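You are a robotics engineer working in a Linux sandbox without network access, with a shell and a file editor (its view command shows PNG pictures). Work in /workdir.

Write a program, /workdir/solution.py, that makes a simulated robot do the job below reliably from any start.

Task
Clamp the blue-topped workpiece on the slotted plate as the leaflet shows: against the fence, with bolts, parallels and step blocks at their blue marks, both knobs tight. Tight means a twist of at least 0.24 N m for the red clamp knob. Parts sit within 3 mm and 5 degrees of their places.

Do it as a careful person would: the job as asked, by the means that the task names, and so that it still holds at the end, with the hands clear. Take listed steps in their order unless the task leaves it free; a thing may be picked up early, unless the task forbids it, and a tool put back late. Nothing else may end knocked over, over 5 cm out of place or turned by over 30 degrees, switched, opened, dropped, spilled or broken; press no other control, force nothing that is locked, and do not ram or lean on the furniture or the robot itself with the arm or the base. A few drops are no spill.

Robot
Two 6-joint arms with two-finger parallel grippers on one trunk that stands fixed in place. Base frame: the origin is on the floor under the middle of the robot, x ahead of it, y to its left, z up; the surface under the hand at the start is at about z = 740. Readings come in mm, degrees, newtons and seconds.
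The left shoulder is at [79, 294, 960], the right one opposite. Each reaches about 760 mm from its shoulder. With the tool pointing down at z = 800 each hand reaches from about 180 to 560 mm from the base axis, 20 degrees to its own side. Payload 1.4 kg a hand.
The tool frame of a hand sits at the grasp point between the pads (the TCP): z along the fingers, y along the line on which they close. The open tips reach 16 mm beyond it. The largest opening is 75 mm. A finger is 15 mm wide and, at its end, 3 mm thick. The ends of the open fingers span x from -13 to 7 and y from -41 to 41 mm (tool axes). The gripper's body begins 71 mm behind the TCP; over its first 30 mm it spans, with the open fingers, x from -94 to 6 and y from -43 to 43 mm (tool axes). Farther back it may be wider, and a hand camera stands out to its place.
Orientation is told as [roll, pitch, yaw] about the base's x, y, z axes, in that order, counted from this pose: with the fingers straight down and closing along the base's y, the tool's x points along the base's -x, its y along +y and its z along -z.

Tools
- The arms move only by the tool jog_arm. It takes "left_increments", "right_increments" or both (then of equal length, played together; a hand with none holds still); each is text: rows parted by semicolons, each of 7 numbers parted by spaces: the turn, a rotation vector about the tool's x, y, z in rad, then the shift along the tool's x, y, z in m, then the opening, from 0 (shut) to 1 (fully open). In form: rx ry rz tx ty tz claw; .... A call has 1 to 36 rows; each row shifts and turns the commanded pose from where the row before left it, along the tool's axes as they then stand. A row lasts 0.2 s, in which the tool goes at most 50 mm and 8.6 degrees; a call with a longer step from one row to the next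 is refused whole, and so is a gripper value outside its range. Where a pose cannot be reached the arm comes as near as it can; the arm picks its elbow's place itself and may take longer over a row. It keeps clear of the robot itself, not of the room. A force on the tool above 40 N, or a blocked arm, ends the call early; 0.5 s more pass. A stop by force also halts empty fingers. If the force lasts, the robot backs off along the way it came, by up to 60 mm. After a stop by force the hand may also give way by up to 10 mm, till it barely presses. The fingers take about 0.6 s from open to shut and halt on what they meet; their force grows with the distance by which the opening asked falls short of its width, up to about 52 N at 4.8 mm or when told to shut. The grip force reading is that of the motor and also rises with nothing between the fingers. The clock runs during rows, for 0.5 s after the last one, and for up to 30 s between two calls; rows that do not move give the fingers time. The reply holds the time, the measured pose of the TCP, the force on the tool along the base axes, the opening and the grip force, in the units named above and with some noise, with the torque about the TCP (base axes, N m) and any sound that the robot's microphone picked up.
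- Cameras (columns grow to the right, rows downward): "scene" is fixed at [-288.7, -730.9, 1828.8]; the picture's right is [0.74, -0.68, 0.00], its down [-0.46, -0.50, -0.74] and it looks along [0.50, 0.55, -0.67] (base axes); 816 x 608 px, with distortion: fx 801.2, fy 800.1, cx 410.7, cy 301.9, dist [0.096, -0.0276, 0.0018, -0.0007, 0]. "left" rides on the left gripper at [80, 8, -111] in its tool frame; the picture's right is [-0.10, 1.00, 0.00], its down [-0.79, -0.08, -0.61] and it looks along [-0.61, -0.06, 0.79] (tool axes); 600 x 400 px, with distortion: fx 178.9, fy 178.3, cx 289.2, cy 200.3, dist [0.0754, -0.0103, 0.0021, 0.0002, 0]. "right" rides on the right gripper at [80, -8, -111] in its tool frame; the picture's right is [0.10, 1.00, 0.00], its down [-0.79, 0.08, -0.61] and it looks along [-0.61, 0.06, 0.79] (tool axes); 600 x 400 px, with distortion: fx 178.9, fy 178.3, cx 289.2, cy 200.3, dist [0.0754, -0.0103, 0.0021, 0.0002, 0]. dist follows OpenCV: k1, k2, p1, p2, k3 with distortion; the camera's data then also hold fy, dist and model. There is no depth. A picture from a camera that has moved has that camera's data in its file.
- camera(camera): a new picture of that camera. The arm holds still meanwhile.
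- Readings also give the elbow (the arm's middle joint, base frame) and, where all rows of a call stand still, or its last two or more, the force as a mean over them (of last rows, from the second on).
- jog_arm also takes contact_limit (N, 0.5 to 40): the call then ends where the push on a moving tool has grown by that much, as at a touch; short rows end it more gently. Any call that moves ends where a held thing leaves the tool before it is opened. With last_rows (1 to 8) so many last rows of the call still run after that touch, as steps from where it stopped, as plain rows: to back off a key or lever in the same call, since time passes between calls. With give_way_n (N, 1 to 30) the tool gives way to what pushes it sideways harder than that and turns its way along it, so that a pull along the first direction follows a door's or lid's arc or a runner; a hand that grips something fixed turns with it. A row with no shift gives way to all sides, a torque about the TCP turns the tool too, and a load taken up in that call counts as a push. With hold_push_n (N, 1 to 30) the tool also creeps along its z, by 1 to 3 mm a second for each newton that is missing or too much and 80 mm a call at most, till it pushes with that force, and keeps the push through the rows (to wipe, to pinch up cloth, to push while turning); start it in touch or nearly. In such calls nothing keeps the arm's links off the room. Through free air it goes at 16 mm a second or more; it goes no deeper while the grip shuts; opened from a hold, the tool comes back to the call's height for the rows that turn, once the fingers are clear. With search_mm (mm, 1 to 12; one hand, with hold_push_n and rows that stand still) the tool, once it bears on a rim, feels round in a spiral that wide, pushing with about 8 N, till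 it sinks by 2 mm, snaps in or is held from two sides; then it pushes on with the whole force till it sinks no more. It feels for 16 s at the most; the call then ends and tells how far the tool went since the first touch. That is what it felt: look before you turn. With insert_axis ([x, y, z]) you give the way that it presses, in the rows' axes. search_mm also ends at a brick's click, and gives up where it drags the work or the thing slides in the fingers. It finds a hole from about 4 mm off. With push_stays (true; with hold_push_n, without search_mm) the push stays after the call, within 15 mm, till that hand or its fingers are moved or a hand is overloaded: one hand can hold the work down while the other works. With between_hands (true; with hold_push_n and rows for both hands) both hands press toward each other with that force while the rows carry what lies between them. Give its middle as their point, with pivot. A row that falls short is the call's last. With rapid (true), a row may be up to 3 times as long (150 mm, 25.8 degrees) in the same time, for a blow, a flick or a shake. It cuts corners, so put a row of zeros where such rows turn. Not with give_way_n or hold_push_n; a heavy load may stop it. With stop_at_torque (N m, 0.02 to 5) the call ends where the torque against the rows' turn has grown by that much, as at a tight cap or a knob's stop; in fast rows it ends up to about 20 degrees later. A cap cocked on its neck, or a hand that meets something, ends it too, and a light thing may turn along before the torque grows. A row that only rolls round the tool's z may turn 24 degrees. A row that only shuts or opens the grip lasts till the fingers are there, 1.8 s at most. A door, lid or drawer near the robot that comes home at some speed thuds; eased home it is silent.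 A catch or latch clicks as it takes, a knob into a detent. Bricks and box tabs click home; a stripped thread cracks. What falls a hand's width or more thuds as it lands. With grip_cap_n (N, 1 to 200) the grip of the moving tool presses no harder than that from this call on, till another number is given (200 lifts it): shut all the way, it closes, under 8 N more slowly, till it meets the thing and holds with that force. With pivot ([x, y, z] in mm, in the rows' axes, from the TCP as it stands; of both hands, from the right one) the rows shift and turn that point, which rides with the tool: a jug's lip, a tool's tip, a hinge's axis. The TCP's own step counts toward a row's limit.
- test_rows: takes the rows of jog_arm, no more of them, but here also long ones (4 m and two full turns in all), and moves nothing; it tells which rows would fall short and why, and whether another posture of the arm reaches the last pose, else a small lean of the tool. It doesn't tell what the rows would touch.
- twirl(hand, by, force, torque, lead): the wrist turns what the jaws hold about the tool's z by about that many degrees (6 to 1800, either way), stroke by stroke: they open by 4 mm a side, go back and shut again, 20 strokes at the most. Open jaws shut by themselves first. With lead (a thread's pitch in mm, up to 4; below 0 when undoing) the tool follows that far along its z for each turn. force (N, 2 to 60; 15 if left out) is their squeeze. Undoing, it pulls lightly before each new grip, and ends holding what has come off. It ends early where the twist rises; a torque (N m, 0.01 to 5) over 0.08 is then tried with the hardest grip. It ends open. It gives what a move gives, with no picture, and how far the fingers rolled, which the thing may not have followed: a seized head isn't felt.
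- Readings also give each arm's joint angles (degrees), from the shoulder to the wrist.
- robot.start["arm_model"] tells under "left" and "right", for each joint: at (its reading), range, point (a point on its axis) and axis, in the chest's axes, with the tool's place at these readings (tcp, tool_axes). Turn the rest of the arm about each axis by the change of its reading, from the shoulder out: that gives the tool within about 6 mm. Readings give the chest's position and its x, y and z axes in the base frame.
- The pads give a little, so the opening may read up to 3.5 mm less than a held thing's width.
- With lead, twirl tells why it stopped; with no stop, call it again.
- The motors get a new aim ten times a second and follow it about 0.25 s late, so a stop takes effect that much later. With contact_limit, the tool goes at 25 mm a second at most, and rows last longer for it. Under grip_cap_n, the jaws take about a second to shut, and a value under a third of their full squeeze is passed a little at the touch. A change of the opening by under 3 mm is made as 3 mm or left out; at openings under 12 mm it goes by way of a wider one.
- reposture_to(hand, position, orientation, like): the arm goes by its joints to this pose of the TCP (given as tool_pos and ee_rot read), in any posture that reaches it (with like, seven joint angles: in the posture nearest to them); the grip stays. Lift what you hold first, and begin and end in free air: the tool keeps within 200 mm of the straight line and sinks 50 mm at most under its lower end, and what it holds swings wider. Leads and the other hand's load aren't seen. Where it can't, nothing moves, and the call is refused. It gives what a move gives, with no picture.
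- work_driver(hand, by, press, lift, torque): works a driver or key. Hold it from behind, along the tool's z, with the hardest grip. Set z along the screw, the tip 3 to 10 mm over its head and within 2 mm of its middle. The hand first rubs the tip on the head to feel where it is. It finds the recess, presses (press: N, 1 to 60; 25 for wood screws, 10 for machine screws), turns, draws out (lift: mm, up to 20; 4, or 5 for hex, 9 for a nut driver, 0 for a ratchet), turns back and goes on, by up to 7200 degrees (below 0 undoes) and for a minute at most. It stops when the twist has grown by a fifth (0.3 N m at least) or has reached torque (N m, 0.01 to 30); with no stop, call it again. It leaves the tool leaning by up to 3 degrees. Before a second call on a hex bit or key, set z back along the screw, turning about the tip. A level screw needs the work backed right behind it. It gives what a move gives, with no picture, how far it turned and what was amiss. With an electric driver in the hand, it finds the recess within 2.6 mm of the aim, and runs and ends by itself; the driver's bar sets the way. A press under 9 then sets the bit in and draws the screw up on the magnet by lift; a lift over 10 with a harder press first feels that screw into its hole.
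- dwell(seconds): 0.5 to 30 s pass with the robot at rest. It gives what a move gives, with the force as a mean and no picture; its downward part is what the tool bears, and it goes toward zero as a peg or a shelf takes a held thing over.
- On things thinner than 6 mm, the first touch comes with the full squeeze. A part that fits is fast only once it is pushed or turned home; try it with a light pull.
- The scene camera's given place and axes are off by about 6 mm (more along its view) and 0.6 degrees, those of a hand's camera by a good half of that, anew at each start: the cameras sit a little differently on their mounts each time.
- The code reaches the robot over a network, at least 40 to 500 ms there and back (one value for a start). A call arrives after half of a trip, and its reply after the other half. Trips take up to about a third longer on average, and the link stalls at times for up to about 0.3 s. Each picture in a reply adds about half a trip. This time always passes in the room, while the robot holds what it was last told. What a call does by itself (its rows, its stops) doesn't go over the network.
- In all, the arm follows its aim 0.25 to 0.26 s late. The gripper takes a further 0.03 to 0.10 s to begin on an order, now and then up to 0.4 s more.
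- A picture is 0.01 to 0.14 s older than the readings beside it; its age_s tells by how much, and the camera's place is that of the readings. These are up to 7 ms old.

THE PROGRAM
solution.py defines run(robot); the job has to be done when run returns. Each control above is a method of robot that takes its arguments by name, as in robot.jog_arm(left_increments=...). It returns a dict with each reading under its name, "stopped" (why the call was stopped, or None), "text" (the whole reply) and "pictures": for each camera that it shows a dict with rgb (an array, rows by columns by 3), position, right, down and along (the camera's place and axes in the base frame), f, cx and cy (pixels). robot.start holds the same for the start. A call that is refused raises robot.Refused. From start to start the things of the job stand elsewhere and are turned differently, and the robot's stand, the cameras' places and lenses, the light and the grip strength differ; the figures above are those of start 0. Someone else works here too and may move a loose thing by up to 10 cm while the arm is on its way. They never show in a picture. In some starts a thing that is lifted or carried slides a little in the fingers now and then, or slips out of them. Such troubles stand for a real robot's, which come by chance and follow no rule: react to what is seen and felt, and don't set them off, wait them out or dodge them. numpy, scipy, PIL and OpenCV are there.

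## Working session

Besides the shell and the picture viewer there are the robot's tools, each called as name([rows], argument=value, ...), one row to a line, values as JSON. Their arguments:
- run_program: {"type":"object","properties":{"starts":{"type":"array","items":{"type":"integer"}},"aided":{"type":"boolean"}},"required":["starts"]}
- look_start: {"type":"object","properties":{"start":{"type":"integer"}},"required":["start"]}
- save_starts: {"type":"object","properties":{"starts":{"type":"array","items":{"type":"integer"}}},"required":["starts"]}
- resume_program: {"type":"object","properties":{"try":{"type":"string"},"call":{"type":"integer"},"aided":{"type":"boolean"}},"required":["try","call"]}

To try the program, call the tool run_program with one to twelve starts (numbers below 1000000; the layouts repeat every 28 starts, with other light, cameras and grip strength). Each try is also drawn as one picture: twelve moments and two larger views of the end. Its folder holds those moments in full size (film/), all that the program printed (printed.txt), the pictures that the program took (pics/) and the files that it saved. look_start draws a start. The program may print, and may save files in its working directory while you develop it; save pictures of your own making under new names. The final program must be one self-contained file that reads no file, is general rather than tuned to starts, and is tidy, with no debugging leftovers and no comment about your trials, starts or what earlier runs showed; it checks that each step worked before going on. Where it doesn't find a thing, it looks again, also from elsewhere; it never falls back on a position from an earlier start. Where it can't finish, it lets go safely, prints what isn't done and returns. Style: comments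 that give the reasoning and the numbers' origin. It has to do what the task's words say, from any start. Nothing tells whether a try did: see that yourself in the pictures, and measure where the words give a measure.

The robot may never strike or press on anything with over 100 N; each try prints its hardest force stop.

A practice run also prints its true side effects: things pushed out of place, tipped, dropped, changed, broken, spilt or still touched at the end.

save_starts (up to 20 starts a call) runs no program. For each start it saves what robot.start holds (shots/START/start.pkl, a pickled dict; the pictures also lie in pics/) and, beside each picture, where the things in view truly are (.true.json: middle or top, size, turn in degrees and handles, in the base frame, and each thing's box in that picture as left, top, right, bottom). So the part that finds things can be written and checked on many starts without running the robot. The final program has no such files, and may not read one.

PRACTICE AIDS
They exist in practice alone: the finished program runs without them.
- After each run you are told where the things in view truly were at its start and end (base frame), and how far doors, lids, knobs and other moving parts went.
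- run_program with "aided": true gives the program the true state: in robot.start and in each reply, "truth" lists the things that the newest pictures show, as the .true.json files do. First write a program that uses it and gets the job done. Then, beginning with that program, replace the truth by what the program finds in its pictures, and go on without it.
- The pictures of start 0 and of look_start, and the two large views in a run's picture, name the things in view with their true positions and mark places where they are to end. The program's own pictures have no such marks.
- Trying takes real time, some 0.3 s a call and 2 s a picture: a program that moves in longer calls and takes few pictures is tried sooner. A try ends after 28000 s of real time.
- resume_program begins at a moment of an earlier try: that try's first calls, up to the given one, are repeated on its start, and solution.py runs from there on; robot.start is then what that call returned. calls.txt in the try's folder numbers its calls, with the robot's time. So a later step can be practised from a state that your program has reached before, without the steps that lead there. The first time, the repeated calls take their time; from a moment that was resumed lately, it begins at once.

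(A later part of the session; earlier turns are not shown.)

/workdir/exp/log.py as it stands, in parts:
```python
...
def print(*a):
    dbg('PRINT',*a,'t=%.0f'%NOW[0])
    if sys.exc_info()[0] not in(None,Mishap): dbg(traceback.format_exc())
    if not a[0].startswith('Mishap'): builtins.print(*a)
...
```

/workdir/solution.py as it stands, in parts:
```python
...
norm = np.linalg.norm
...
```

run_program(starts=[445,446,447,448,449,450,451,453,454,455,456,480])

```text
start 445: the program ran to its end; ended at 2430 s after 1775 calls; force stops 0; side effects: none; picture: runs/064_start445/film.png
truly, at the start (base frame, mm): stop fence middle [649.0, -379.0, 761.0], turned 136.0 degrees; blue-topped workpiece middle [386.0, 238.0, 750.0], turned 173.0 degrees; slot bolt middle [685.0, -319.0, 787.0], turned -88.0 degrees; short parallel middle [354.0, 42.0, 748.0], turned 159.0 degrees; tall step block middle [643.0, -61.0, 762.0], turned -21.0 degrees; strap clamp middle [522.0, 152.0, 745.0], turned -18.0 degrees; thick washer middle [535.0, -326.0, 759.0], turned -88.0 degrees; slot bolt middle [688.0, -387.0, 787.0], turned -88.0 degrees; short parallel middle [476.0, 239.0, 748.0], turned 176.0 degrees; tall step block middle [651.0, 169.0, 762.0], turned -34.0 degrees; strap clamp middle [582.0, 232.0, 745.0], turned -83.0 degrees; thick washer middle [538.0, -394.0, 759.0], turned -88.0 degrees; red clamp knob middle [382.0, -233.0, 750.0], turned -144.0 degrees; red clamp knob middle [391.0, -292.0, 750.0], turned 7.0 degrees; short gib strip middle [373.0, -586.0, 751.0], turned 0.0 degrees; float bowl middle [260.0, 615.0, 766.0], turned 0.0 degrees
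truly, at the end (base frame, mm): stop fence middle [532.0, -60.0, 779.0], turned 90.0 degrees; blue-topped workpiece middle [500.0, -61.0, 796.0], turned -90.0 degrees; slot bolt middle [500.0, -17.0, 796.0], turned -95.0 degrees; short parallel middle [488.0, -80.0, 778.0], turned 90.0 degrees; tall step block middle [499.0, -139.0, 792.0], turned -90.0 degrees; strap clamp middle [500.0, -115.0, 811.0], turned -91.0 degrees; thick washer middle [499.0, -102.0, 818.0], turned 20.0 degrees; slot bolt middle [500.0, -103.0, 796.0], turned -95.0 degrees; short parallel middle [488.0, -41.0, 778.0], turned -90.0 degrees; tall step block middle [500.0, 18.0, 792.0], turned 90.0 degrees; strap clamp middle [499.0, -6.0, 811.0], turned 91.0 degrees; thick washer middle [500.0, -17.0, 818.0], turned -85.0 degrees; red clamp knob middle [500.0, -102.0, 830.0], turned 156.0 degrees; red clamp knob middle [500.0, -17.0, 830.0], turned -133.0 degrees; float bowl middle [260.0, 615.0, 766.0], turned 0.0 degrees; short gib strip middle [373.0, -586.0, 751.0], turned 0.0 degrees
Mishap: a parallel is 2.0 mm off its place.
The workpiece is clamped.

start 446: the program ran to its end; ended at 2843 s after 1739 calls; force stops 0; side effects: none; picture: runs/064_start446/film.png
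truly, at the start (base frame, mm): stop fence middle [536.0, -327.0, 759.0], turned 133.0 degrees; blue-topped workpiece middle [246.0, 261.0, 750.0], turned -112.0 degrees; slot bolt middle [454.0, -224.0, 787.0], turned -91.0 degrees; short parallel middle [218.0, 145.0, 748.0], turned -130.0 degrees; tall step block middle [477.0, 116.0, 762.0], turned -109.0 degrees; strap clamp middle [395.0, 243.0, 745.0], turned -90.0 degrees; thick washer middle [304.0, -221.0, 759.0], turned -91.0 degrees; slot bolt middle [452.0, -292.0, 787.0], turned -91.0 degrees; short parallel middle [315.0, 227.0, 748.0], turned -1.0 degrees; tall step block middle [500.0, 292.0, 762.0], turned -25.0 degrees; strap clamp middle [465.0, 193.0, 745.0], turned -86.0 degrees; thick washer middle [302.0, -289.0, 759.0], turned -91.0 degrees; red clamp knob middle [219.0, -153.0, 750.0], turned -18.0 degrees; red clamp knob middle [197.0, -381.0, 750.0], turned -36.0 degrees; clamping kit board middle [343.0, -256.0, 752.0], turned -91.0 degrees; bearing cap middle [280.0, -405.0, 746.0], turned 0.0 degrees
truly, at the end (base frame, mm): stop fence middle [382.0, -10.0, 779.0], turned 90.0 degrees; blue-topped workpiece middle [350.0, -10.0, 796.0], turned 90.0 degrees; slot bolt middle [350.0, 33.0, 796.0], turned -95.0 degrees; short parallel middle [338.0, -30.0, 778.0], turned 90.0 degrees; tall step block middle [350.0, -89.0, 792.0], turned -90.0 degrees; strap clamp middle [351.0, 45.0, 811.0], turned 90.0 degrees; thick washer middle [350.0, -52.0, 818.0], turned -9.0 degrees; slot bolt middle [350.0, -52.0, 796.0], turned -95.0 degrees; short parallel middle [337.0, 9.0, 778.0], turned 90.0 degrees; tall step block middle [350.0, 67.0, 792.0], turned 90.0 degrees; strap clamp middle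 [350.0, -64.0, 811.0], turned -90.0 degrees; thick washer middle [351.0, 33.0, 818.0], turned -146.0 degrees; red clamp knob middle [350.0, -51.0, 830.0], turned 82.0 degrees; red clamp knob middle [350.0, 32.0, 830.0], turned 6.0 degrees; short gib strip middle [223.0, -536.0, 751.0], turned 0.0 degrees; long gib strip middle [273.0, -548.0, 751.0], turned 0.0 degrees
Mishap: a parallel is not where it was expected.
Mishap: a parallel is not where it was expected.
Mishap: the right arm cannot bring a parallel there.
Mishap: a strap is 2.0 mm off its place.
Mishap: a strap has crept 2.4 mm off its place.
The workpiece is clamped.

start 447: the program ran to its end; ended at 2722 s after 1630 calls; force stops 0; side effects: none; picture: runs/064_start447/film.png
truly, at the start (base frame, mm): stop fence middle [485.0, -267.0, 759.0], turned 89.0 degrees; blue-topped workpiece middle [265.0, 219.0, 750.0], turned 149.0 degrees; slot bolt middle [517.0, -349.0, 787.0], turned -84.0 degrees; short parallel middle [316.0, 111.0, 748.0], turned -7.0 degrees; tall step block middle [526.0, -20.0, 762.0], turned -39.0 degrees; strap clamp middle [432.0, 116.0, 745.0], turned 70.0 degrees; thick washer middle [368.0, -365.0, 759.0], turned -84.0 degrees; slot bolt middle [524.0, -417.0, 787.0], turned -84.0 degrees; short parallel middle [474.0, 193.0, 748.0], turned 82.0 degrees; tall step block middle [553.0, 227.0, 762.0], turned 91.0 degrees; strap clamp middle [494.0, 113.0, 745.0], turned -105.0 degrees; thick washer middle [375.0, -433.0, 759.0], turned -84.0 degrees; red clamp knob middle [268.0, -260.0, 750.0], turned -146.0 degrees; red clamp knob middle [238.0, -389.0, 750.0], turned -51.0 degrees; knurled bowl nut middle [285.0, 565.0, 755.0], turned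 0.0 degrees; red sealing washer middle [230.0, 565.0, 758.0], turned 0.0 degrees
truly, at the end (base frame, mm): stop fence middle [432.0, -110.0, 779.0], turned 90.0 degrees; blue-topped workpiece middle [400.0, -111.0, 796.0], turned -90.0 degrees; slot bolt middle [400.0, -67.0, 796.0], turned -95.0 degrees; short parallel middle [389.0, -131.0, 778.0], turned -90.0 degrees; tall step block middle [400.0, -187.0, 792.0], turned -88.0 degrees; strap clamp middle [399.0, -165.0, 811.0], turned -90.0 degrees; thick washer middle [399.0, -152.0, 818.0], turned 84.0 degrees; slot bolt middle [400.0, -153.0, 796.0], turned -95.0 degrees; short parallel middle [388.0, -90.0, 778.0], turned 89.0 degrees; tall step block middle [400.0, -32.0, 792.0], turned 91.0 degrees; strap clamp middle [400.0, -56.0, 811.0], turned 88.0 degrees; thick washer middle [399.0, -67.0, 818.0], turned 80.0 degrees; red clamp knob middle [400.0, -153.0, 830.0], turned 11.0 degrees; red clamp knob middle [400.0, -67.0, 830.0], turned -28.0 degrees; red sealing washer middle [230.0, 565.0, 758.0], turned 0.0 degrees; knurled bowl nut middle [285.0, 565.0, 755.0], turned 0.0 degrees
Mishap: a fence does not show in its place.
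The workpiece is clamped.

start 448: the program ran to its end; ended at 2963 s after 1698 calls; force stops 0; side effects: none; picture: runs/064_start448/film.png
truly, at the start (base frame, mm): stop fence middle [513.0, -128.0, 759.0], turned -157.0 degrees; blue-topped workpiece middle [262.0, 321.0, 750.0], turned 96.0 degrees; slot bolt middle [532.0, -226.0, 787.0], turned -93.0 degrees; short parallel middle [271.0, 242.0, 748.0], turned 72.0 degrees; tall step block middle [543.0, 124.0, 762.0], turned 83.0 degrees; strap clamp middle [409.0, 266.0, 745.0], turned -82.0 degrees; thick washer middle [382.0, -218.0, 759.0], turned -93.0 degrees; slot bolt middle [529.0, -294.0, 787.0], turned -93.0 degrees; short parallel middle [352.0, 281.0, 748.0], turned -173.0 degrees; tall step block middle [645.0, 345.0, 762.0], turned -131.0 degrees; strap clamp middle [538.0, 216.0, 745.0], turned -94.0 degrees; thick washer middle [379.0, -286.0, 759.0], turned -93.0 degrees; red clamp knob middle [253.0, -9.0, 750.0], turned -31.0 degrees; red clamp knob middle [317.0, -272.0, 758.0], turned 178.0 degrees; clamping kit board middle [421.0, -254.0, 752.0], turned -93.0 degrees; bearing cap middle [330.0, -355.0, 746.0], turned 0.0 degrees
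truly, at the end (base frame, mm): stop fence middle [432.0, 40.0, 779.0], turned -90.0 degrees; blue-topped workpiece middle [400.0, 40.0, 796.0], turned 90.0 degrees; slot bolt middle [400.0, 83.0, 796.0], turned -95.0 degrees; short parallel middle [389.0, 19.0, 778.0], turned -90.0 degrees; tall step block middle [401.0, -38.0, 792.0], turned -91.0 degrees; strap clamp middle [400.0, 95.0, 811.0], turned 90.0 degrees; thick washer middle [400.0, -3.0, 818.0], turned 114.0 degrees; slot bolt middle [400.0, -2.0, 796.0], turned -95.0 degrees; short parallel middle [386.0, 60.0, 778.0], turned -90.0 degrees; tall step block middle [399.0, 118.0, 792.0], turned 90.0 degrees; strap clamp middle [400.0, -15.0, 811.0], turned -89.0 degrees; thick washer middle [400.0, 83.0, 818.0], turned 108.0 degrees; red clamp knob middle [400.0, -2.0, 830.0], turned -91.0 degrees; red clamp knob middle [400.0, 83.0, 830.0], turned 40.0 degrees; short gib strip middle [273.0, -486.0, 751.0], turned 0.0 degrees; long gib strip middle [323.0, -498.0, 751.0], turned 0.0 degrees
Mishap: a parallel is 1.8 mm off its place.
Mishap: a parallel is 1.8 mm off its place.
Mishap: the left arm was stopped (stopped in row 11 (left hand): the held thing left the tool; the commanded pose is now the measured one).
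Mishap: a strap has crept 2.7 mm off its place.
The workpiece is clamped.

start 449: the program ran to its end; ended at 2094 s after 1505 calls; force stops 0; side effects: none; picture: runs/064_start449/film.png
truly, at the start (base frame, mm): stop fence middle [597.0, -270.0, 759.0], turned 64.0 degrees; blue-topped workpiece middle [293.0, 365.0, 750.0], turned -88.0 degrees; slot bolt middle [586.0, -125.0, 787.0], turned -91.0 degrees; short parallel middle [381.0, 279.0, 748.0], turned -87.0 degrees; tall step block middle [669.0, 317.0, 762.0], turned -158.0 degrees; strap clamp middle [586.0, 256.0, 745.0], turned -54.0 degrees; thick washer middle [436.0, -122.0, 759.0], turned -91.0 degrees; slot bolt middle [585.0, -193.0, 787.0], turned -91.0 degrees; short parallel middle [401.0, 372.0, 748.0], turned -160.0 degrees; tall step block middle [672.0, 385.0, 762.0], turned 18.0 degrees; strap clamp middle [606.0, 342.0, 745.0], turned -91.0 degrees; thick washer middle [435.0, -190.0, 759.0], turned -91.0 degrees; red clamp knob middle [291.0, -142.0, 750.0], turned -163.0 degrees; red clamp knob middle [296.0, -272.0, 750.0], turned 35.0 degrees; short gib strip middle [323.0, -436.0, 751.0], turned 0.0 degrees; long gib strip middle [373.0, -448.0, 751.0], turned 0.0 degrees
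truly, at the end (base frame, mm): stop fence middle [482.0, 90.0, 779.0], turned 89.0 degrees; blue-topped workpiece middle [450.0, 90.0, 796.0], turned 90.0 degrees; slot bolt middle [450.0, 134.0, 796.0], turned -95.0 degrees; short parallel middle [438.0, 70.0, 778.0], turned -89.0 degrees; tall step block middle [451.0, 12.0, 792.0], turned -90.0 degrees; strap clamp middle [450.0, 35.0, 811.0], turned -89.0 degrees; thick washer middle [450.0, 47.0, 818.0], turned 122.0 degrees; slot bolt middle [450.0, 48.0, 796.0], turned -95.0 degrees; short parallel middle [438.0, 110.0, 778.0], turned -89.0 degrees; tall step block middle [450.0, 169.0, 792.0], turned 90.0 degrees; strap clamp middle [450.0, 143.0, 811.0], turned 92.0 degrees; thick washer middle [450.0, 134.0, 818.0], turned -25.0 degrees; red clamp knob middle [450.0, 48.0, 830.0], turned 93.0 degrees; red clamp knob middle [450.0, 134.0, 830.0], turned -130.0 degrees; short gib strip middle [323.0, -436.0, 751.0], turned 0.0 degrees; long gib strip middle [373.0, -448.0, 751.0], turned 0.0 degrees
Mishap: a strap is not where it was expected.
Mishap: a strap does not sit in the fingers as it should.
The workpiece is clamped.

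start 450: the program ran to its end; ended at 2317 s after 1656 calls; force stops 0; side effects: none; picture: runs/064_start450/film.png
truly, at the start (base frame, mm): stop fence middle [494.0, -190.0, 769.0], turned -97.0 degrees; blue-topped workpiece middle [299.0, 210.0, 750.0], turned -100.0 degrees; slot bolt middle [567.0, -158.0, 787.0], turned -74.0 degrees; short parallel middle [378.0, 261.0, 748.0], turned -23.0 degrees; tall step block middle [597.0, 235.0, 762.0], turned -172.0 degrees; strap clamp middle [489.0, 232.0, 745.0], turned 179.0 degrees; thick washer middle [422.0, -198.0, 759.0], turned -74.0 degrees; slot bolt middle [585.0, -223.0, 787.0], turned -74.0 degrees; short parallel middle [482.0, 313.0, 748.0], turned 91.0 degrees; tall step block middle [649.0, 330.0, 762.0], turned -121.0 degrees; strap clamp middle [570.0, 319.0, 745.0], turned -136.0 degrees; thick washer middle [440.0, -263.0, 759.0], turned -74.0 degrees; red clamp knob middle [339.0, -68.0, 750.0], turned 119.0 degrees; red clamp knob middle [386.0, -243.0, 758.0], turned 121.0 degrees; short gib strip middle [323.0, -486.0, 751.0], turned 0.0 degrees; long gib strip middle [373.0, -498.0, 751.0], turned 0.0 degrees
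truly, at the end (base frame, mm): stop fence middle [482.0, 40.0, 779.0], turned -90.0 degrees; blue-topped workpiece middle [450.0, 41.0, 796.0], turned -90.0 degrees; slot bolt middle [450.0, 83.0, 796.0], turned -95.0 degrees; short parallel middle [438.0, 19.0, 778.0], turned -90.0 degrees; tall step block middle [451.0, -39.0, 792.0], turned -89.0 degrees; strap clamp middle [450.0, 93.0, 811.0], turned 89.0 degrees; thick washer middle [450.0, -2.0, 818.0], turned -76.0 degrees; slot bolt middle [450.0, -1.0, 796.0], turned -95.0 degrees; short parallel middle [438.0, 60.0, 778.0], turned 90.0 degrees; tall step block middle [450.0, 118.0, 792.0], turned 90.0 degrees; strap clamp middle [450.0, -15.0, 811.0], turned -90.0 degrees; thick washer middle [450.0, 83.0, 818.0], turned -59.0 degrees; red clamp knob middle [450.0, -1.0, 830.0], turned -176.0 degrees; red clamp knob middle [450.0, 83.0, 830.0], turned 43.0 degrees; short gib strip middle [323.0, -486.0, 751.0], turned 0.0 degrees; long gib strip middle [373.0, -498.0, 751.0], turned 0.0 degrees
Mishap: a parallel is 2.2 mm off its place.
The workpiece is clamped.

start 451: the program ran to its end; ended at 2720 s after 1716 calls; force stops 0; side effects: none; picture: runs/064_start451/film.png
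truly, at the start (base frame, mm): stop fence middle [531.0, -80.0, 759.0], turned 153.0 degrees; blue-topped workpiece middle [262.0, 272.0, 750.0], turned -30.0 degrees; slot bolt middle [517.0, -248.0, 787.0], turned -86.0 degrees; short parallel middle [275.0, 88.0, 748.0], turned -17.0 degrees; tall step block middle [497.0, 155.0, 762.0], turned 91.0 degrees; strap clamp middle [429.0, 250.0, 745.0], turned -95.0 degrees; thick washer middle [367.0, -257.0, 759.0], turned -86.0 degrees; slot bolt middle [521.0, -316.0, 787.0], turned -86.0 degrees; short parallel middle [353.0, 219.0, 748.0], turned -7.0 degrees; tall step block middle [645.0, 259.0, 762.0], turned -64.0 degrees; strap clamp middle [578.0, 231.0, 745.0], turned -60.0 degrees; thick washer middle [371.0, -325.0, 759.0], turned -86.0 degrees; red clamp knob middle [292.0, -193.0, 750.0], turned -67.0 degrees; red clamp knob middle [223.0, -346.0, 750.0], turned -57.0 degrees; knurled bowl nut middle [285.0, 665.0, 755.0], turned 0.0 degrees; red sealing washer middle [230.0, 665.0, 758.0], turned 0.0 degrees
truly, at the end (base frame, mm): stop fence middle [432.0, -10.0, 779.0], turned -90.0 degrees; blue-topped workpiece middle [400.0, -11.0, 796.0], turned -90.0 degrees; slot bolt middle [400.0, 33.0, 796.0], turned -95.0 degrees; short parallel middle [388.0, -29.0, 778.0], turned -89.0 degrees; tall step block middle [401.0, -88.0, 792.0], turned -90.0 degrees; strap clamp middle [400.0, -65.0, 811.0], turned -90.0 degrees; thick washer middle [401.0, -54.0, 818.0], turned 16.0 degrees; slot bolt middle [400.0, -54.0, 796.0], turned -95.0 degrees; short parallel middle [388.0, 9.0, 778.0], turned 90.0 degrees; tall step block middle [400.0, 69.0, 792.0], turned 90.0 degrees; strap clamp middle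 [400.0, 44.0, 811.0], turned 90.0 degrees; thick washer middle [400.0, 34.0, 818.0], turned 50.0 degrees; red clamp knob middle [400.0, -54.0, 830.0], turned 132.0 degrees; red clamp knob middle [400.0, 33.0, 830.0], turned 109.0 degrees; short gib strip middle [273.0, -536.0, 751.0], turned 0.0 degrees; bearing cap middle [330.0, -405.0, 746.0], turned 0.0 degrees
Mishap: a step block is 1.4 mm off its place.
Mishap: a step block is 3.1 mm off its place.
Mishap: a knob is 2.0 mm off its place.
The workpiece is clamped.

start 453: the program ran to its end; ended at 3371 s after 1854 calls; force stops 0; side effects: none; picture: runs/064_start453/film.png
truly, at the start (base frame, mm): stop fence middle [550.0, -355.0, 759.0], turned 161.0 degrees; blue-topped workpiece middle [354.0, 234.0, 750.0], turned 146.0 degrees; slot bolt middle [610.0, -238.0, 787.0], turned -90.0 degrees; short parallel middle [383.0, 123.0, 748.0], turned -63.0 degrees; tall step block middle [607.0, 135.0, 762.0], turned -7.0 degrees; strap clamp middle [537.0, 219.0, 745.0], turned -118.0 degrees; thick washer middle [460.0, -238.0, 759.0], turned -90.0 degrees; slot bolt middle [610.0, -306.0, 787.0], turned -90.0 degrees; short parallel middle [463.0, 219.0, 748.0], turned -20.0 degrees; tall step block middle [662.0, 191.0, 762.0], turned 60.0 degrees; strap clamp middle [602.0, 268.0, 745.0], turned -80.0 degrees; red clamp knob middle [358.0, -146.0, 750.0], turned -98.0 degrees; red clamp knob middle [378.0, -267.0, 758.0], turned 37.0 degrees; short gib strip middle [373.0, -536.0, 751.0], turned 0.0 degrees; long gib strip middle [423.0, -548.0, 751.0], turned 0.0 degrees; bearing cap middle [430.0, -405.0, 746.0], turned 0.0 degrees
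truly, at the end (base frame, mm): stop fence middle [532.0, -10.0, 779.0], turned 90.0 degrees; blue-topped workpiece middle [500.0, -10.0, 796.0], turned 90.0 degrees; slot bolt middle [500.0, 32.0, 796.0], turned -95.0 degrees; short parallel middle [489.0, -31.0, 778.0], turned -89.0 degrees; tall step block middle [500.0, -88.0, 792.0], turned -90.0 degrees; strap clamp middle [500.0, -63.0, 811.0], turned -91.0 degrees; thick washer middle [500.0, -53.0, 818.0], turned -51.0 degrees; slot bolt middle [500.0, -53.0, 796.0], turned -95.0 degrees; short parallel middle [487.0, 10.0, 778.0], turned 90.0 degrees; tall step block middle [499.0, 68.0, 792.0], turned 90.0 degrees; strap clamp middle [500.0, 44.0, 811.0], turned 90.0 degrees; thick washer middle [500.0, 32.0, 818.0], turned -45.0 degrees; red clamp knob middle [500.0, -52.0, 830.0], turned 62.0 degrees; red clamp knob middle [500.0, 32.0, 830.0], turned 125.0 degrees; short gib strip middle [373.0, -536.0, 751.0], turned 0.0 degrees; float bowl middle [260.0, 665.0, 766.0], turned 0.0 degrees
Mishap: the left arm was stopped (stopped in row 8 (left hand): the held thing left the tool; the commanded pose is now the measured one).
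Mishap: a step block is 1.8 mm off its place.
Mishap: a workpiece is no longer in its place.
Mishap: a strap is 1.9 mm off its place.
The workpiece is clamped.

start 454: the program ran to its end; ended at 2539 s after 1672 calls; force stops 0; side effects: none; picture: runs/064_start454/film.png
truly, at the start (base frame, mm): stop fence middle [509.0, -311.0, 767.0], turned -96.0 degrees; blue-topped workpiece middle [369.0, 172.0, 750.0], turned 22.0 degrees; slot bolt middle [618.0, -311.0, 787.0], turned -91.0 degrees; short parallel middle [450.0, 150.0, 748.0], turned -137.0 degrees; tall step block middle [641.0, 75.0, 762.0], turned 173.0 degrees; strap clamp middle [546.0, 270.0, 745.0], turned 89.0 degrees; thick washer middle [468.0, -308.0, 759.0], turned -91.0 degrees; slot bolt middle [617.0, -379.0, 787.0], turned -91.0 degrees; short parallel middle [584.0, 190.0, 748.0], turned -93.0 degrees; tall step block middle [733.0, 207.0, 762.0], turned 105.0 degrees; strap clamp middle [671.0, 172.0, 745.0], turned -113.0 degrees; thick washer middle [467.0, -376.0, 759.0], turned -91.0 degrees; red clamp knob middle [389.0, -242.0, 750.0], turned -172.0 degrees; red clamp knob middle [332.0, -334.0, 750.0], turned 177.0 degrees; float bowl middle [260.0, 615.0, 766.0], turned 0.0 degrees; red sealing washer middle [330.0, 615.0, 758.0], turned 0.0 degrees
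truly, at the end (base frame, mm): stop fence middle [532.0, -60.0, 779.0], turned -90.0 degrees; blue-topped workpiece middle [500.0, -60.0, 796.0], turned 90.0 degrees; slot bolt middle [500.0, -18.0, 796.0], turned -95.0 degrees; short parallel middle [488.0, -80.0, 778.0], turned -90.0 degrees; tall step block middle [500.0, -139.0, 792.0], turned -88.0 degrees; strap clamp middle [500.0, -6.0, 811.0], turned 90.0 degrees; thick washer middle [500.0, -102.0, 818.0], turned -103.0 degrees; slot bolt middle [500.0, -103.0, 796.0], turned -95.0 degrees; short parallel middle [490.0, -41.0, 778.0], turned -90.0 degrees; tall step block middle [500.0, 18.0, 792.0], turned 90.0 degrees; strap clamp middle [500.0, -114.0, 811.0], turned -89.0 degrees; thick washer middle [500.0, -17.0, 818.0], turned -82.0 degrees; red clamp knob middle [500.0, -103.0, 830.0], turned 58.0 degrees; red clamp knob middle [500.0, -18.0, 830.0], turned 15.0 degrees; float bowl middle [260.0, 615.0, 766.0], turned 0.0 degrees; red sealing washer middle [330.0, 615.0, 758.0], turned 0.0 degrees
Mishap: a step block is 1.5 mm off its place.
The workpiece is clamped.

start 455: the program ran to its end; ended at 2391 s after 1510 calls; force stops 0; side effects: none; picture: runs/064_start455/film.png
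truly, at the start (base frame, mm): stop fence middle [455.0, -243.0, 767.0], turned 92.0 degrees; blue-topped workpiece middle [246.0, 243.0, 750.0], turned 174.0 degrees; slot bolt middle [510.0, -238.0, 787.0], turned -90.0 degrees; short parallel middle [316.0, 170.0, 748.0], turned -45.0 degrees; tall step block middle [584.0, 229.0, 762.0], turned -43.0 degrees; strap clamp middle [341.0, 316.0, 745.0], turned 37.0 degrees; thick washer middle [360.0, -238.0, 759.0], turned -90.0 degrees; slot bolt middle [510.0, -306.0, 787.0], turned -90.0 degrees; short parallel middle [349.0, 257.0, 748.0], turned -91.0 degrees; tall step block middle [579.0, 296.0, 762.0], turned 6.0 degrees; strap clamp middle [500.0, 218.0, 745.0], turned 113.0 degrees; thick washer middle [360.0, -306.0, 759.0], turned -90.0 degrees; red clamp knob middle [254.0, -113.0, 750.0], turned 171.0 degrees; red clamp knob middle [268.0, -348.0, 750.0], turned 118.0 degrees; clamping kit board middle [400.0, -272.0, 752.0], turned -90.0 degrees; bearing cap middle [330.0, -405.0, 746.0], turned 0.0 degrees
truly, at the end (base frame, mm): stop fence middle [432.0, -10.0, 779.0], turned 90.0 degrees; blue-topped workpiece middle [400.0, -10.0, 796.0], turned 90.0 degrees; slot bolt middle [400.0, 35.0, 796.0], turned -95.0 degrees; short parallel middle [388.0, -30.0, 778.0], turned -90.0 degrees; tall step block middle [401.0, -89.0, 792.0], turned -91.0 degrees; strap clamp middle [400.0, 44.0, 811.0], turned 90.0 degrees; thick washer middle [399.0, -52.0, 818.0], turned -67.0 degrees; slot bolt middle [400.0, -53.0, 796.0], turned -95.0 degrees; short parallel middle [389.0, 10.0, 778.0], turned -90.0 degrees; tall step block middle [401.0, 68.0, 792.0], turned 89.0 degrees; strap clamp middle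 [400.0, -64.0, 811.0], turned -90.0 degrees; thick washer middle [400.0, 34.0, 818.0], turned -14.0 degrees; red clamp knob middle [400.0, -53.0, 830.0], turned -80.0 degrees; red clamp knob middle [400.0, 35.0, 830.0], turned -93.0 degrees; short gib strip middle [273.0, -536.0, 751.0], turned 0.0 degrees; long gib strip middle [323.0, -548.0, 751.0], turned 0.0 degrees
The workpiece is clamped.

start 456: the program ran to its end; ended at 3165 s after 1735 calls; force stops 0; side effects: none; picture: runs/064_start456/film.png
truly, at the start (base frame, mm): stop fence middle [511.0, -93.0, 759.0], turned 176.0 degrees; blue-topped workpiece middle [306.0, 373.0, 750.0], turned -167.0 degrees; slot bolt middle [568.0, -176.0, 787.0], turned -97.0 degrees; short parallel middle [349.0, 243.0, 748.0], turned -92.0 degrees; tall step block middle [574.0, 247.0, 762.0], turned -73.0 degrees; strap clamp middle [458.0, 356.0, 745.0], turned -81.0 degrees; thick washer middle [419.0, -159.0, 759.0], turned -97.0 degrees; slot bolt middle [560.0, -244.0, 787.0], turned -97.0 degrees; short parallel middle [371.0, 299.0, 748.0], turned -123.0 degrees; tall step block middle [600.0, 315.0, 762.0], turned -91.0 degrees; strap clamp middle [515.0, 322.0, 745.0], turned -80.0 degrees; thick washer middle [411.0, -227.0, 759.0], turned -97.0 degrees; red clamp knob middle [304.0, -91.0, 750.0], turned 152.0 degrees; red clamp knob middle [311.0, -196.0, 758.0], turned 94.0 degrees; short gib strip middle [323.0, -436.0, 751.0], turned 0.0 degrees; long gib strip middle [373.0, -448.0, 751.0], turned 0.0 degrees
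truly, at the end (base frame, mm): stop fence middle [482.0, 90.0, 779.0], turned -90.0 degrees; blue-topped workpiece middle [450.0, 91.0, 796.0], turned 90.0 degrees; slot bolt middle [450.0, 134.0, 796.0], turned -95.0 degrees; short parallel middle [439.0, 70.0, 778.0], turned -89.0 degrees; tall step block middle [450.0, 12.0, 792.0], turned -91.0 degrees; strap clamp middle [450.0, 145.0, 811.0], turned 90.0 degrees; thick washer middle [450.0, 48.0, 818.0], turned 85.0 degrees; slot bolt middle [450.0, 48.0, 796.0], turned -95.0 degrees; short parallel middle [439.0, 110.0, 778.0], turned -89.0 degrees; tall step block middle [451.0, 168.0, 792.0], turned 90.0 degrees; strap clamp middle [451.0, 35.0, 811.0], turned -90.0 degrees; thick washer middle [450.0, 133.0, 818.0], turned -52.0 degrees; red clamp knob middle [450.0, 48.0, 830.0], turned 40.0 degrees; red clamp knob middle [450.0, 133.0, 830.0], turned -1.0 degrees; short gib strip middle [323.0, -436.0, 751.0], turned 0.0 degrees; long gib strip middle [373.0, -448.0, 751.0], turned 0.0 degrees
Mishap: a step block does not sit in the fingers as it should.
Mishap: a step block is 2.2 mm off its place.
Mishap: a knob is 2.0 mm off its place.
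The workpiece is clamped.

start 480: the program ran to its end; ended at 2374 s after 1627 calls; force stops 0; side effects: none; picture: runs/064_start480/film.png
truly, at the start (base frame, mm): stop fence middle [506.0, -172.0, 767.0], turned 78.0 degrees; blue-topped workpiece middle [257.0, 184.0, 750.0], turned -82.0 degrees; slot bolt middle [539.0, -178.0, 787.0], turned -93.0 degrees; short parallel middle [284.0, 367.0, 748.0], turned -139.0 degrees; tall step block middle [518.0, 260.0, 762.0], turned 134.0 degrees; strap clamp middle [545.0, 347.0, 745.0], turned -100.0 degrees; thick washer middle [389.0, -170.0, 759.0], turned -93.0 degrees; slot bolt middle [535.0, -246.0, 787.0], turned -93.0 degrees; short parallel middle [481.0, 353.0, 748.0], turned 3.0 degrees; tall step block middle [701.0, 373.0, 762.0], turned -20.0 degrees; strap clamp middle [420.0, 315.0, 745.0], turned -91.0 degrees; thick washer middle [385.0, -238.0, 759.0], turned -93.0 degrees; red clamp knob middle [240.0, -55.0, 750.0], turned -57.0 degrees; red clamp knob middle [259.0, -245.0, 750.0], turned -137.0 degrees; clamping kit board middle [427.0, -206.0, 752.0], turned -93.0 degrees; bearing cap middle [330.0, -305.0, 746.0], turned 0.0 degrees
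truly, at the end (base frame, mm): stop fence middle [432.0, 90.0, 779.0], turned 90.0 degrees; blue-topped workpiece middle [400.0, 90.0, 796.0], turned -90.0 degrees; slot bolt middle [400.0, 135.0, 796.0], turned -95.0 degrees; short parallel middle [389.0, 110.0, 778.0], turned -90.0 degrees; tall step block middle [400.0, 12.0, 792.0], turned -90.0 degrees; strap clamp middle [400.0, 144.0, 811.0], turned 90.0 degrees; thick washer middle [400.0, 47.0, 818.0], turned -58.0 degrees; slot bolt middle [400.0, 48.0, 796.0], turned -95.0 degrees; short parallel middle [389.0, 69.0, 778.0], turned 91.0 degrees; tall step block middle [400.0, 168.0, 792.0], turned 90.0 degrees; strap clamp middle [400.0, 36.0, 811.0], turned -91.0 degrees; thick washer middle [400.0, 134.0, 818.0], turned -46.0 degrees; red clamp knob middle [400.0, 48.0, 830.0], turned 54.0 degrees; red clamp knob middle [400.0, 134.0, 830.0], turned 46.0 degrees; short gib strip middle [273.0, -436.0, 751.0], turned 0.0 degrees; long gib strip middle [323.0, -448.0, 751.0], turned 0.0 degrees
Mishap: a parallel is not where it was expected.
Mishap: a parallel is 2.2 mm off its place.
Mishap: a parallel is 2.4 mm off its place.
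Mishap: a parallel is 2.3 mm off its place.
The workpiece is clamped.
```

```bash
cd /workdir; cmp solution.py tmp/final_v5.py && cmp solution.py runs/064_start480/solution.py && echo same; python - <<'E'
import numpy as np
# true end middles minus the plate centre: workpiece, bolts, parallels, blocks, straps, knobs (each -y, +y)
T=[(0,0),(0,-43),(0,43),(-12.2,-20),(-12.2,20),(0,-77.5),(0,77.5),(0,-55),(0,55),(0,-43),(0,43)]
N='wp bolt bolt par par block block strap strap knob knob'.split()
R={445:[(0,-1),(0,-43),(0,43),(-12,-20),(-12,19),(-1,-79),(0,78),(0,-55),(-1,54),(0,-42),(0,43)],
446:[(0,0),(0,-42),(0,43),(-12,-20),(-13,19),(0,-79),(0,77),(0,-54),(1,55),(0,-41),(0,42)],
447:[(0,-1),(0,-43),(0,43),(-11,-21),(-12,20),(0,-77),(0,78),(-1,-55),(0,54),(0,-43),(0,43)],
448:[(0,0),(0,-42),(0,43),(-11,-21),(-14,20),(1,-78),(-1,78),(0,-55),(0,55),(0,-42),(0,43)],
449:[(0,0),(0,-42),(0,44),(-12,-20),(-12,20),(1,-78),(0,79),(0,-55),(0,53),(0,-42),(0,44)],
450:[(0,1),(0,-41),(0,43),(-12,-21),(-12,20),(1,-79),(0,78),(0,-55),(0,53),(0,-41),(0,43)],
451:[(0,-1),(0,-44),(0,43),(-12,-19),(-12,19),(1,-78),(0,79),(0,-55),(0,54),(0,-44),(0,43)],
453:[(0,0),(0,-43),(0,42),(-11,-21),(-13,20),(0,-78),(-1,78),(0,-53),(0,54),(0,-42),(0,42)],
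454:[(0,0),(0,-43),(0,42),(-12,-20),(-10,19),(0,-79),(0,78),(0,-54),(0,54),(0,-43),(0,42)],
455:[(0,0),(0,-43),(0,45),(-12,-20),(-11,20),(1,-79),(1,78),(0,-54),(0,54),(0,-43),(0,45)],
456:[(0,1),(0,-42),(0,44),(-11,-20),(-11,20),(0,-78),(1,78),(1,-55),(0,55),(0,-42),(0,43)],
480:[(0,0),(0,-42),(0,45),(-11,-21),(-11,20),(0,-78),(0,78),(0,-54),(0,54),(0,-42),(0,44)]}
for s,r in R.items():
    e=np.linalg.norm(np.subtract(r,T),axis=1);print(s,N[e.argmax()],e.max().round(1))
E
grep -n -i -E "#.*(\brun\b|\bruns\b|\bstarts?\b|trial|\btried\b|\btries\b|earlier|practice|layout|debug|todo)" solution.py; grep -n -i -E "\b(trial|practice|layout|debug)" solution.py; grep -n "print(" solution.py; grep -n "^import\|^from" solution.py
```

```text
same
445 block 1.8
446 knob 2.0
447 par 1.6
448 par 1.8
449 strap 2.0
450 bolt 2.0
451 block 1.5
453 strap 2.0
454 par 2.4
455 bolt 2.0
456 par 1.2
480 bolt 2.0
84:# Link lengths and joint ranges are those of robot.start["arm_model"]. `side` is +1 for the
1552:        # The map runs on past the arms' reach, since a part is matched with the table round it.
1798:                with contextlib.suppress(Mishap):  # an arm that is stopped tries from farther off
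2205:    # Where a part catches on a rim, it is tried at these offsets (mm) along and across the
2832:                    print(f"Mishap: a {thing.kind.name} is no longer in its place.")
2864:                print(f"Mishap: {mishap}.")
2899:        print(f"Not done: {'; '.join(faults)}." if faults else "The workpiece is clamped.")
10:import contextlib
11:import functools
13:import cv2
14:import numpy as np
15:from scipy.spatial import ConvexHull
16:from scipy.spatial.transform import Rotation
```

View /workdir/runs/064_start480/film.png

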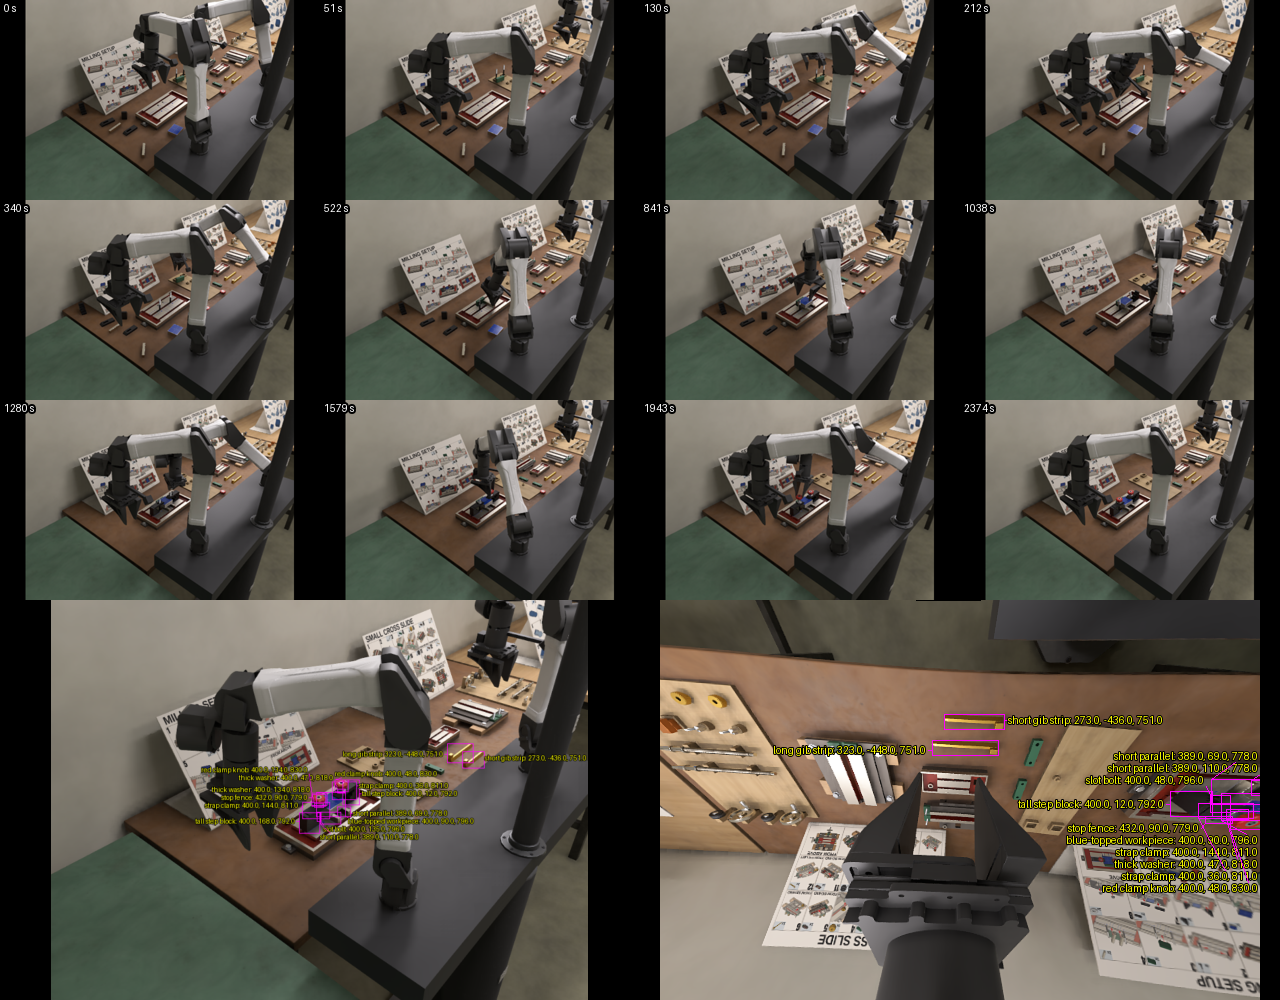

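View /workdir/runs/064_start453/film.png

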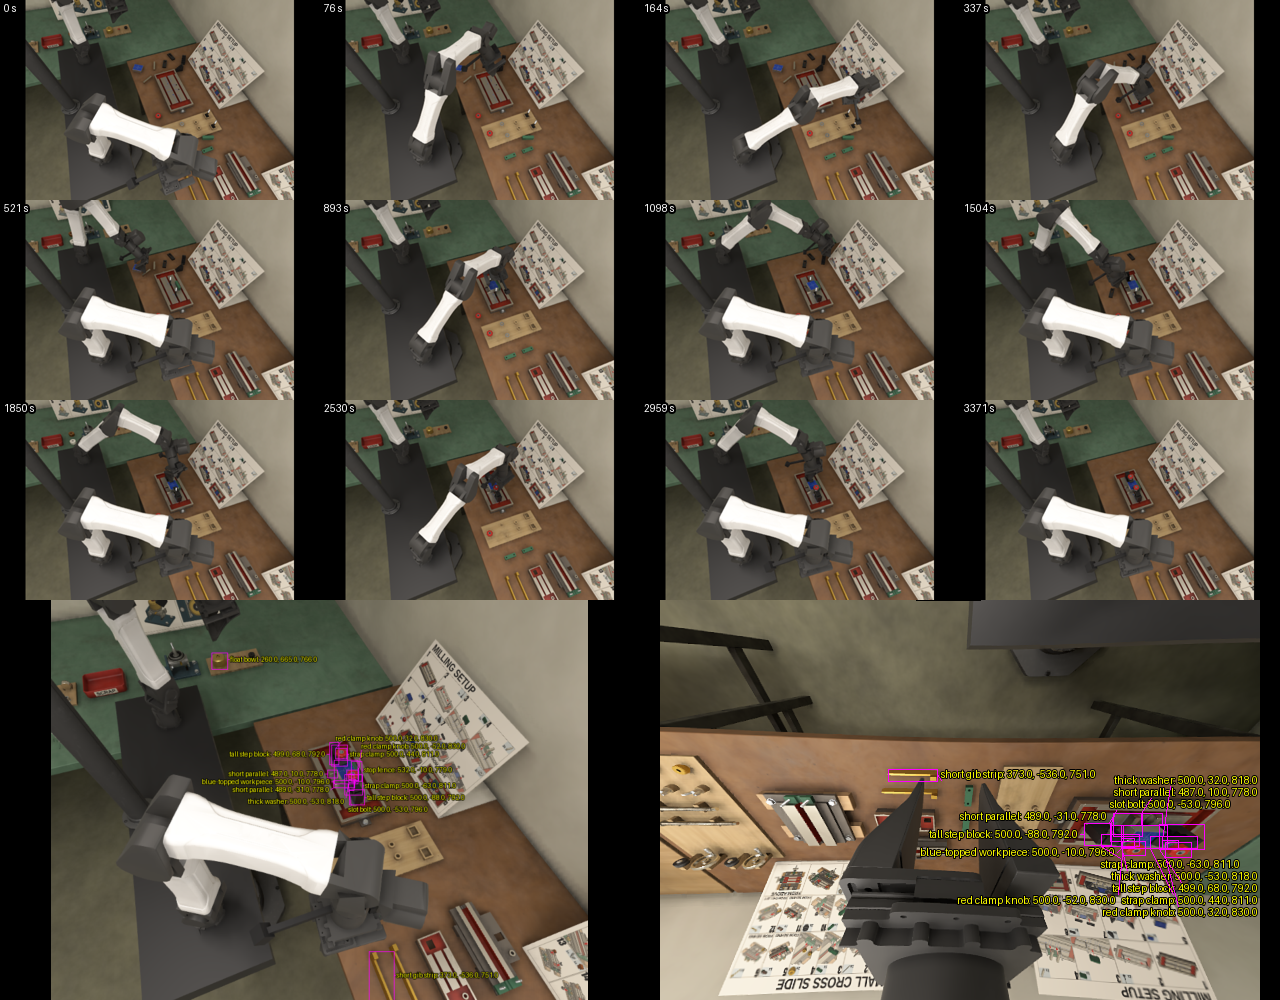

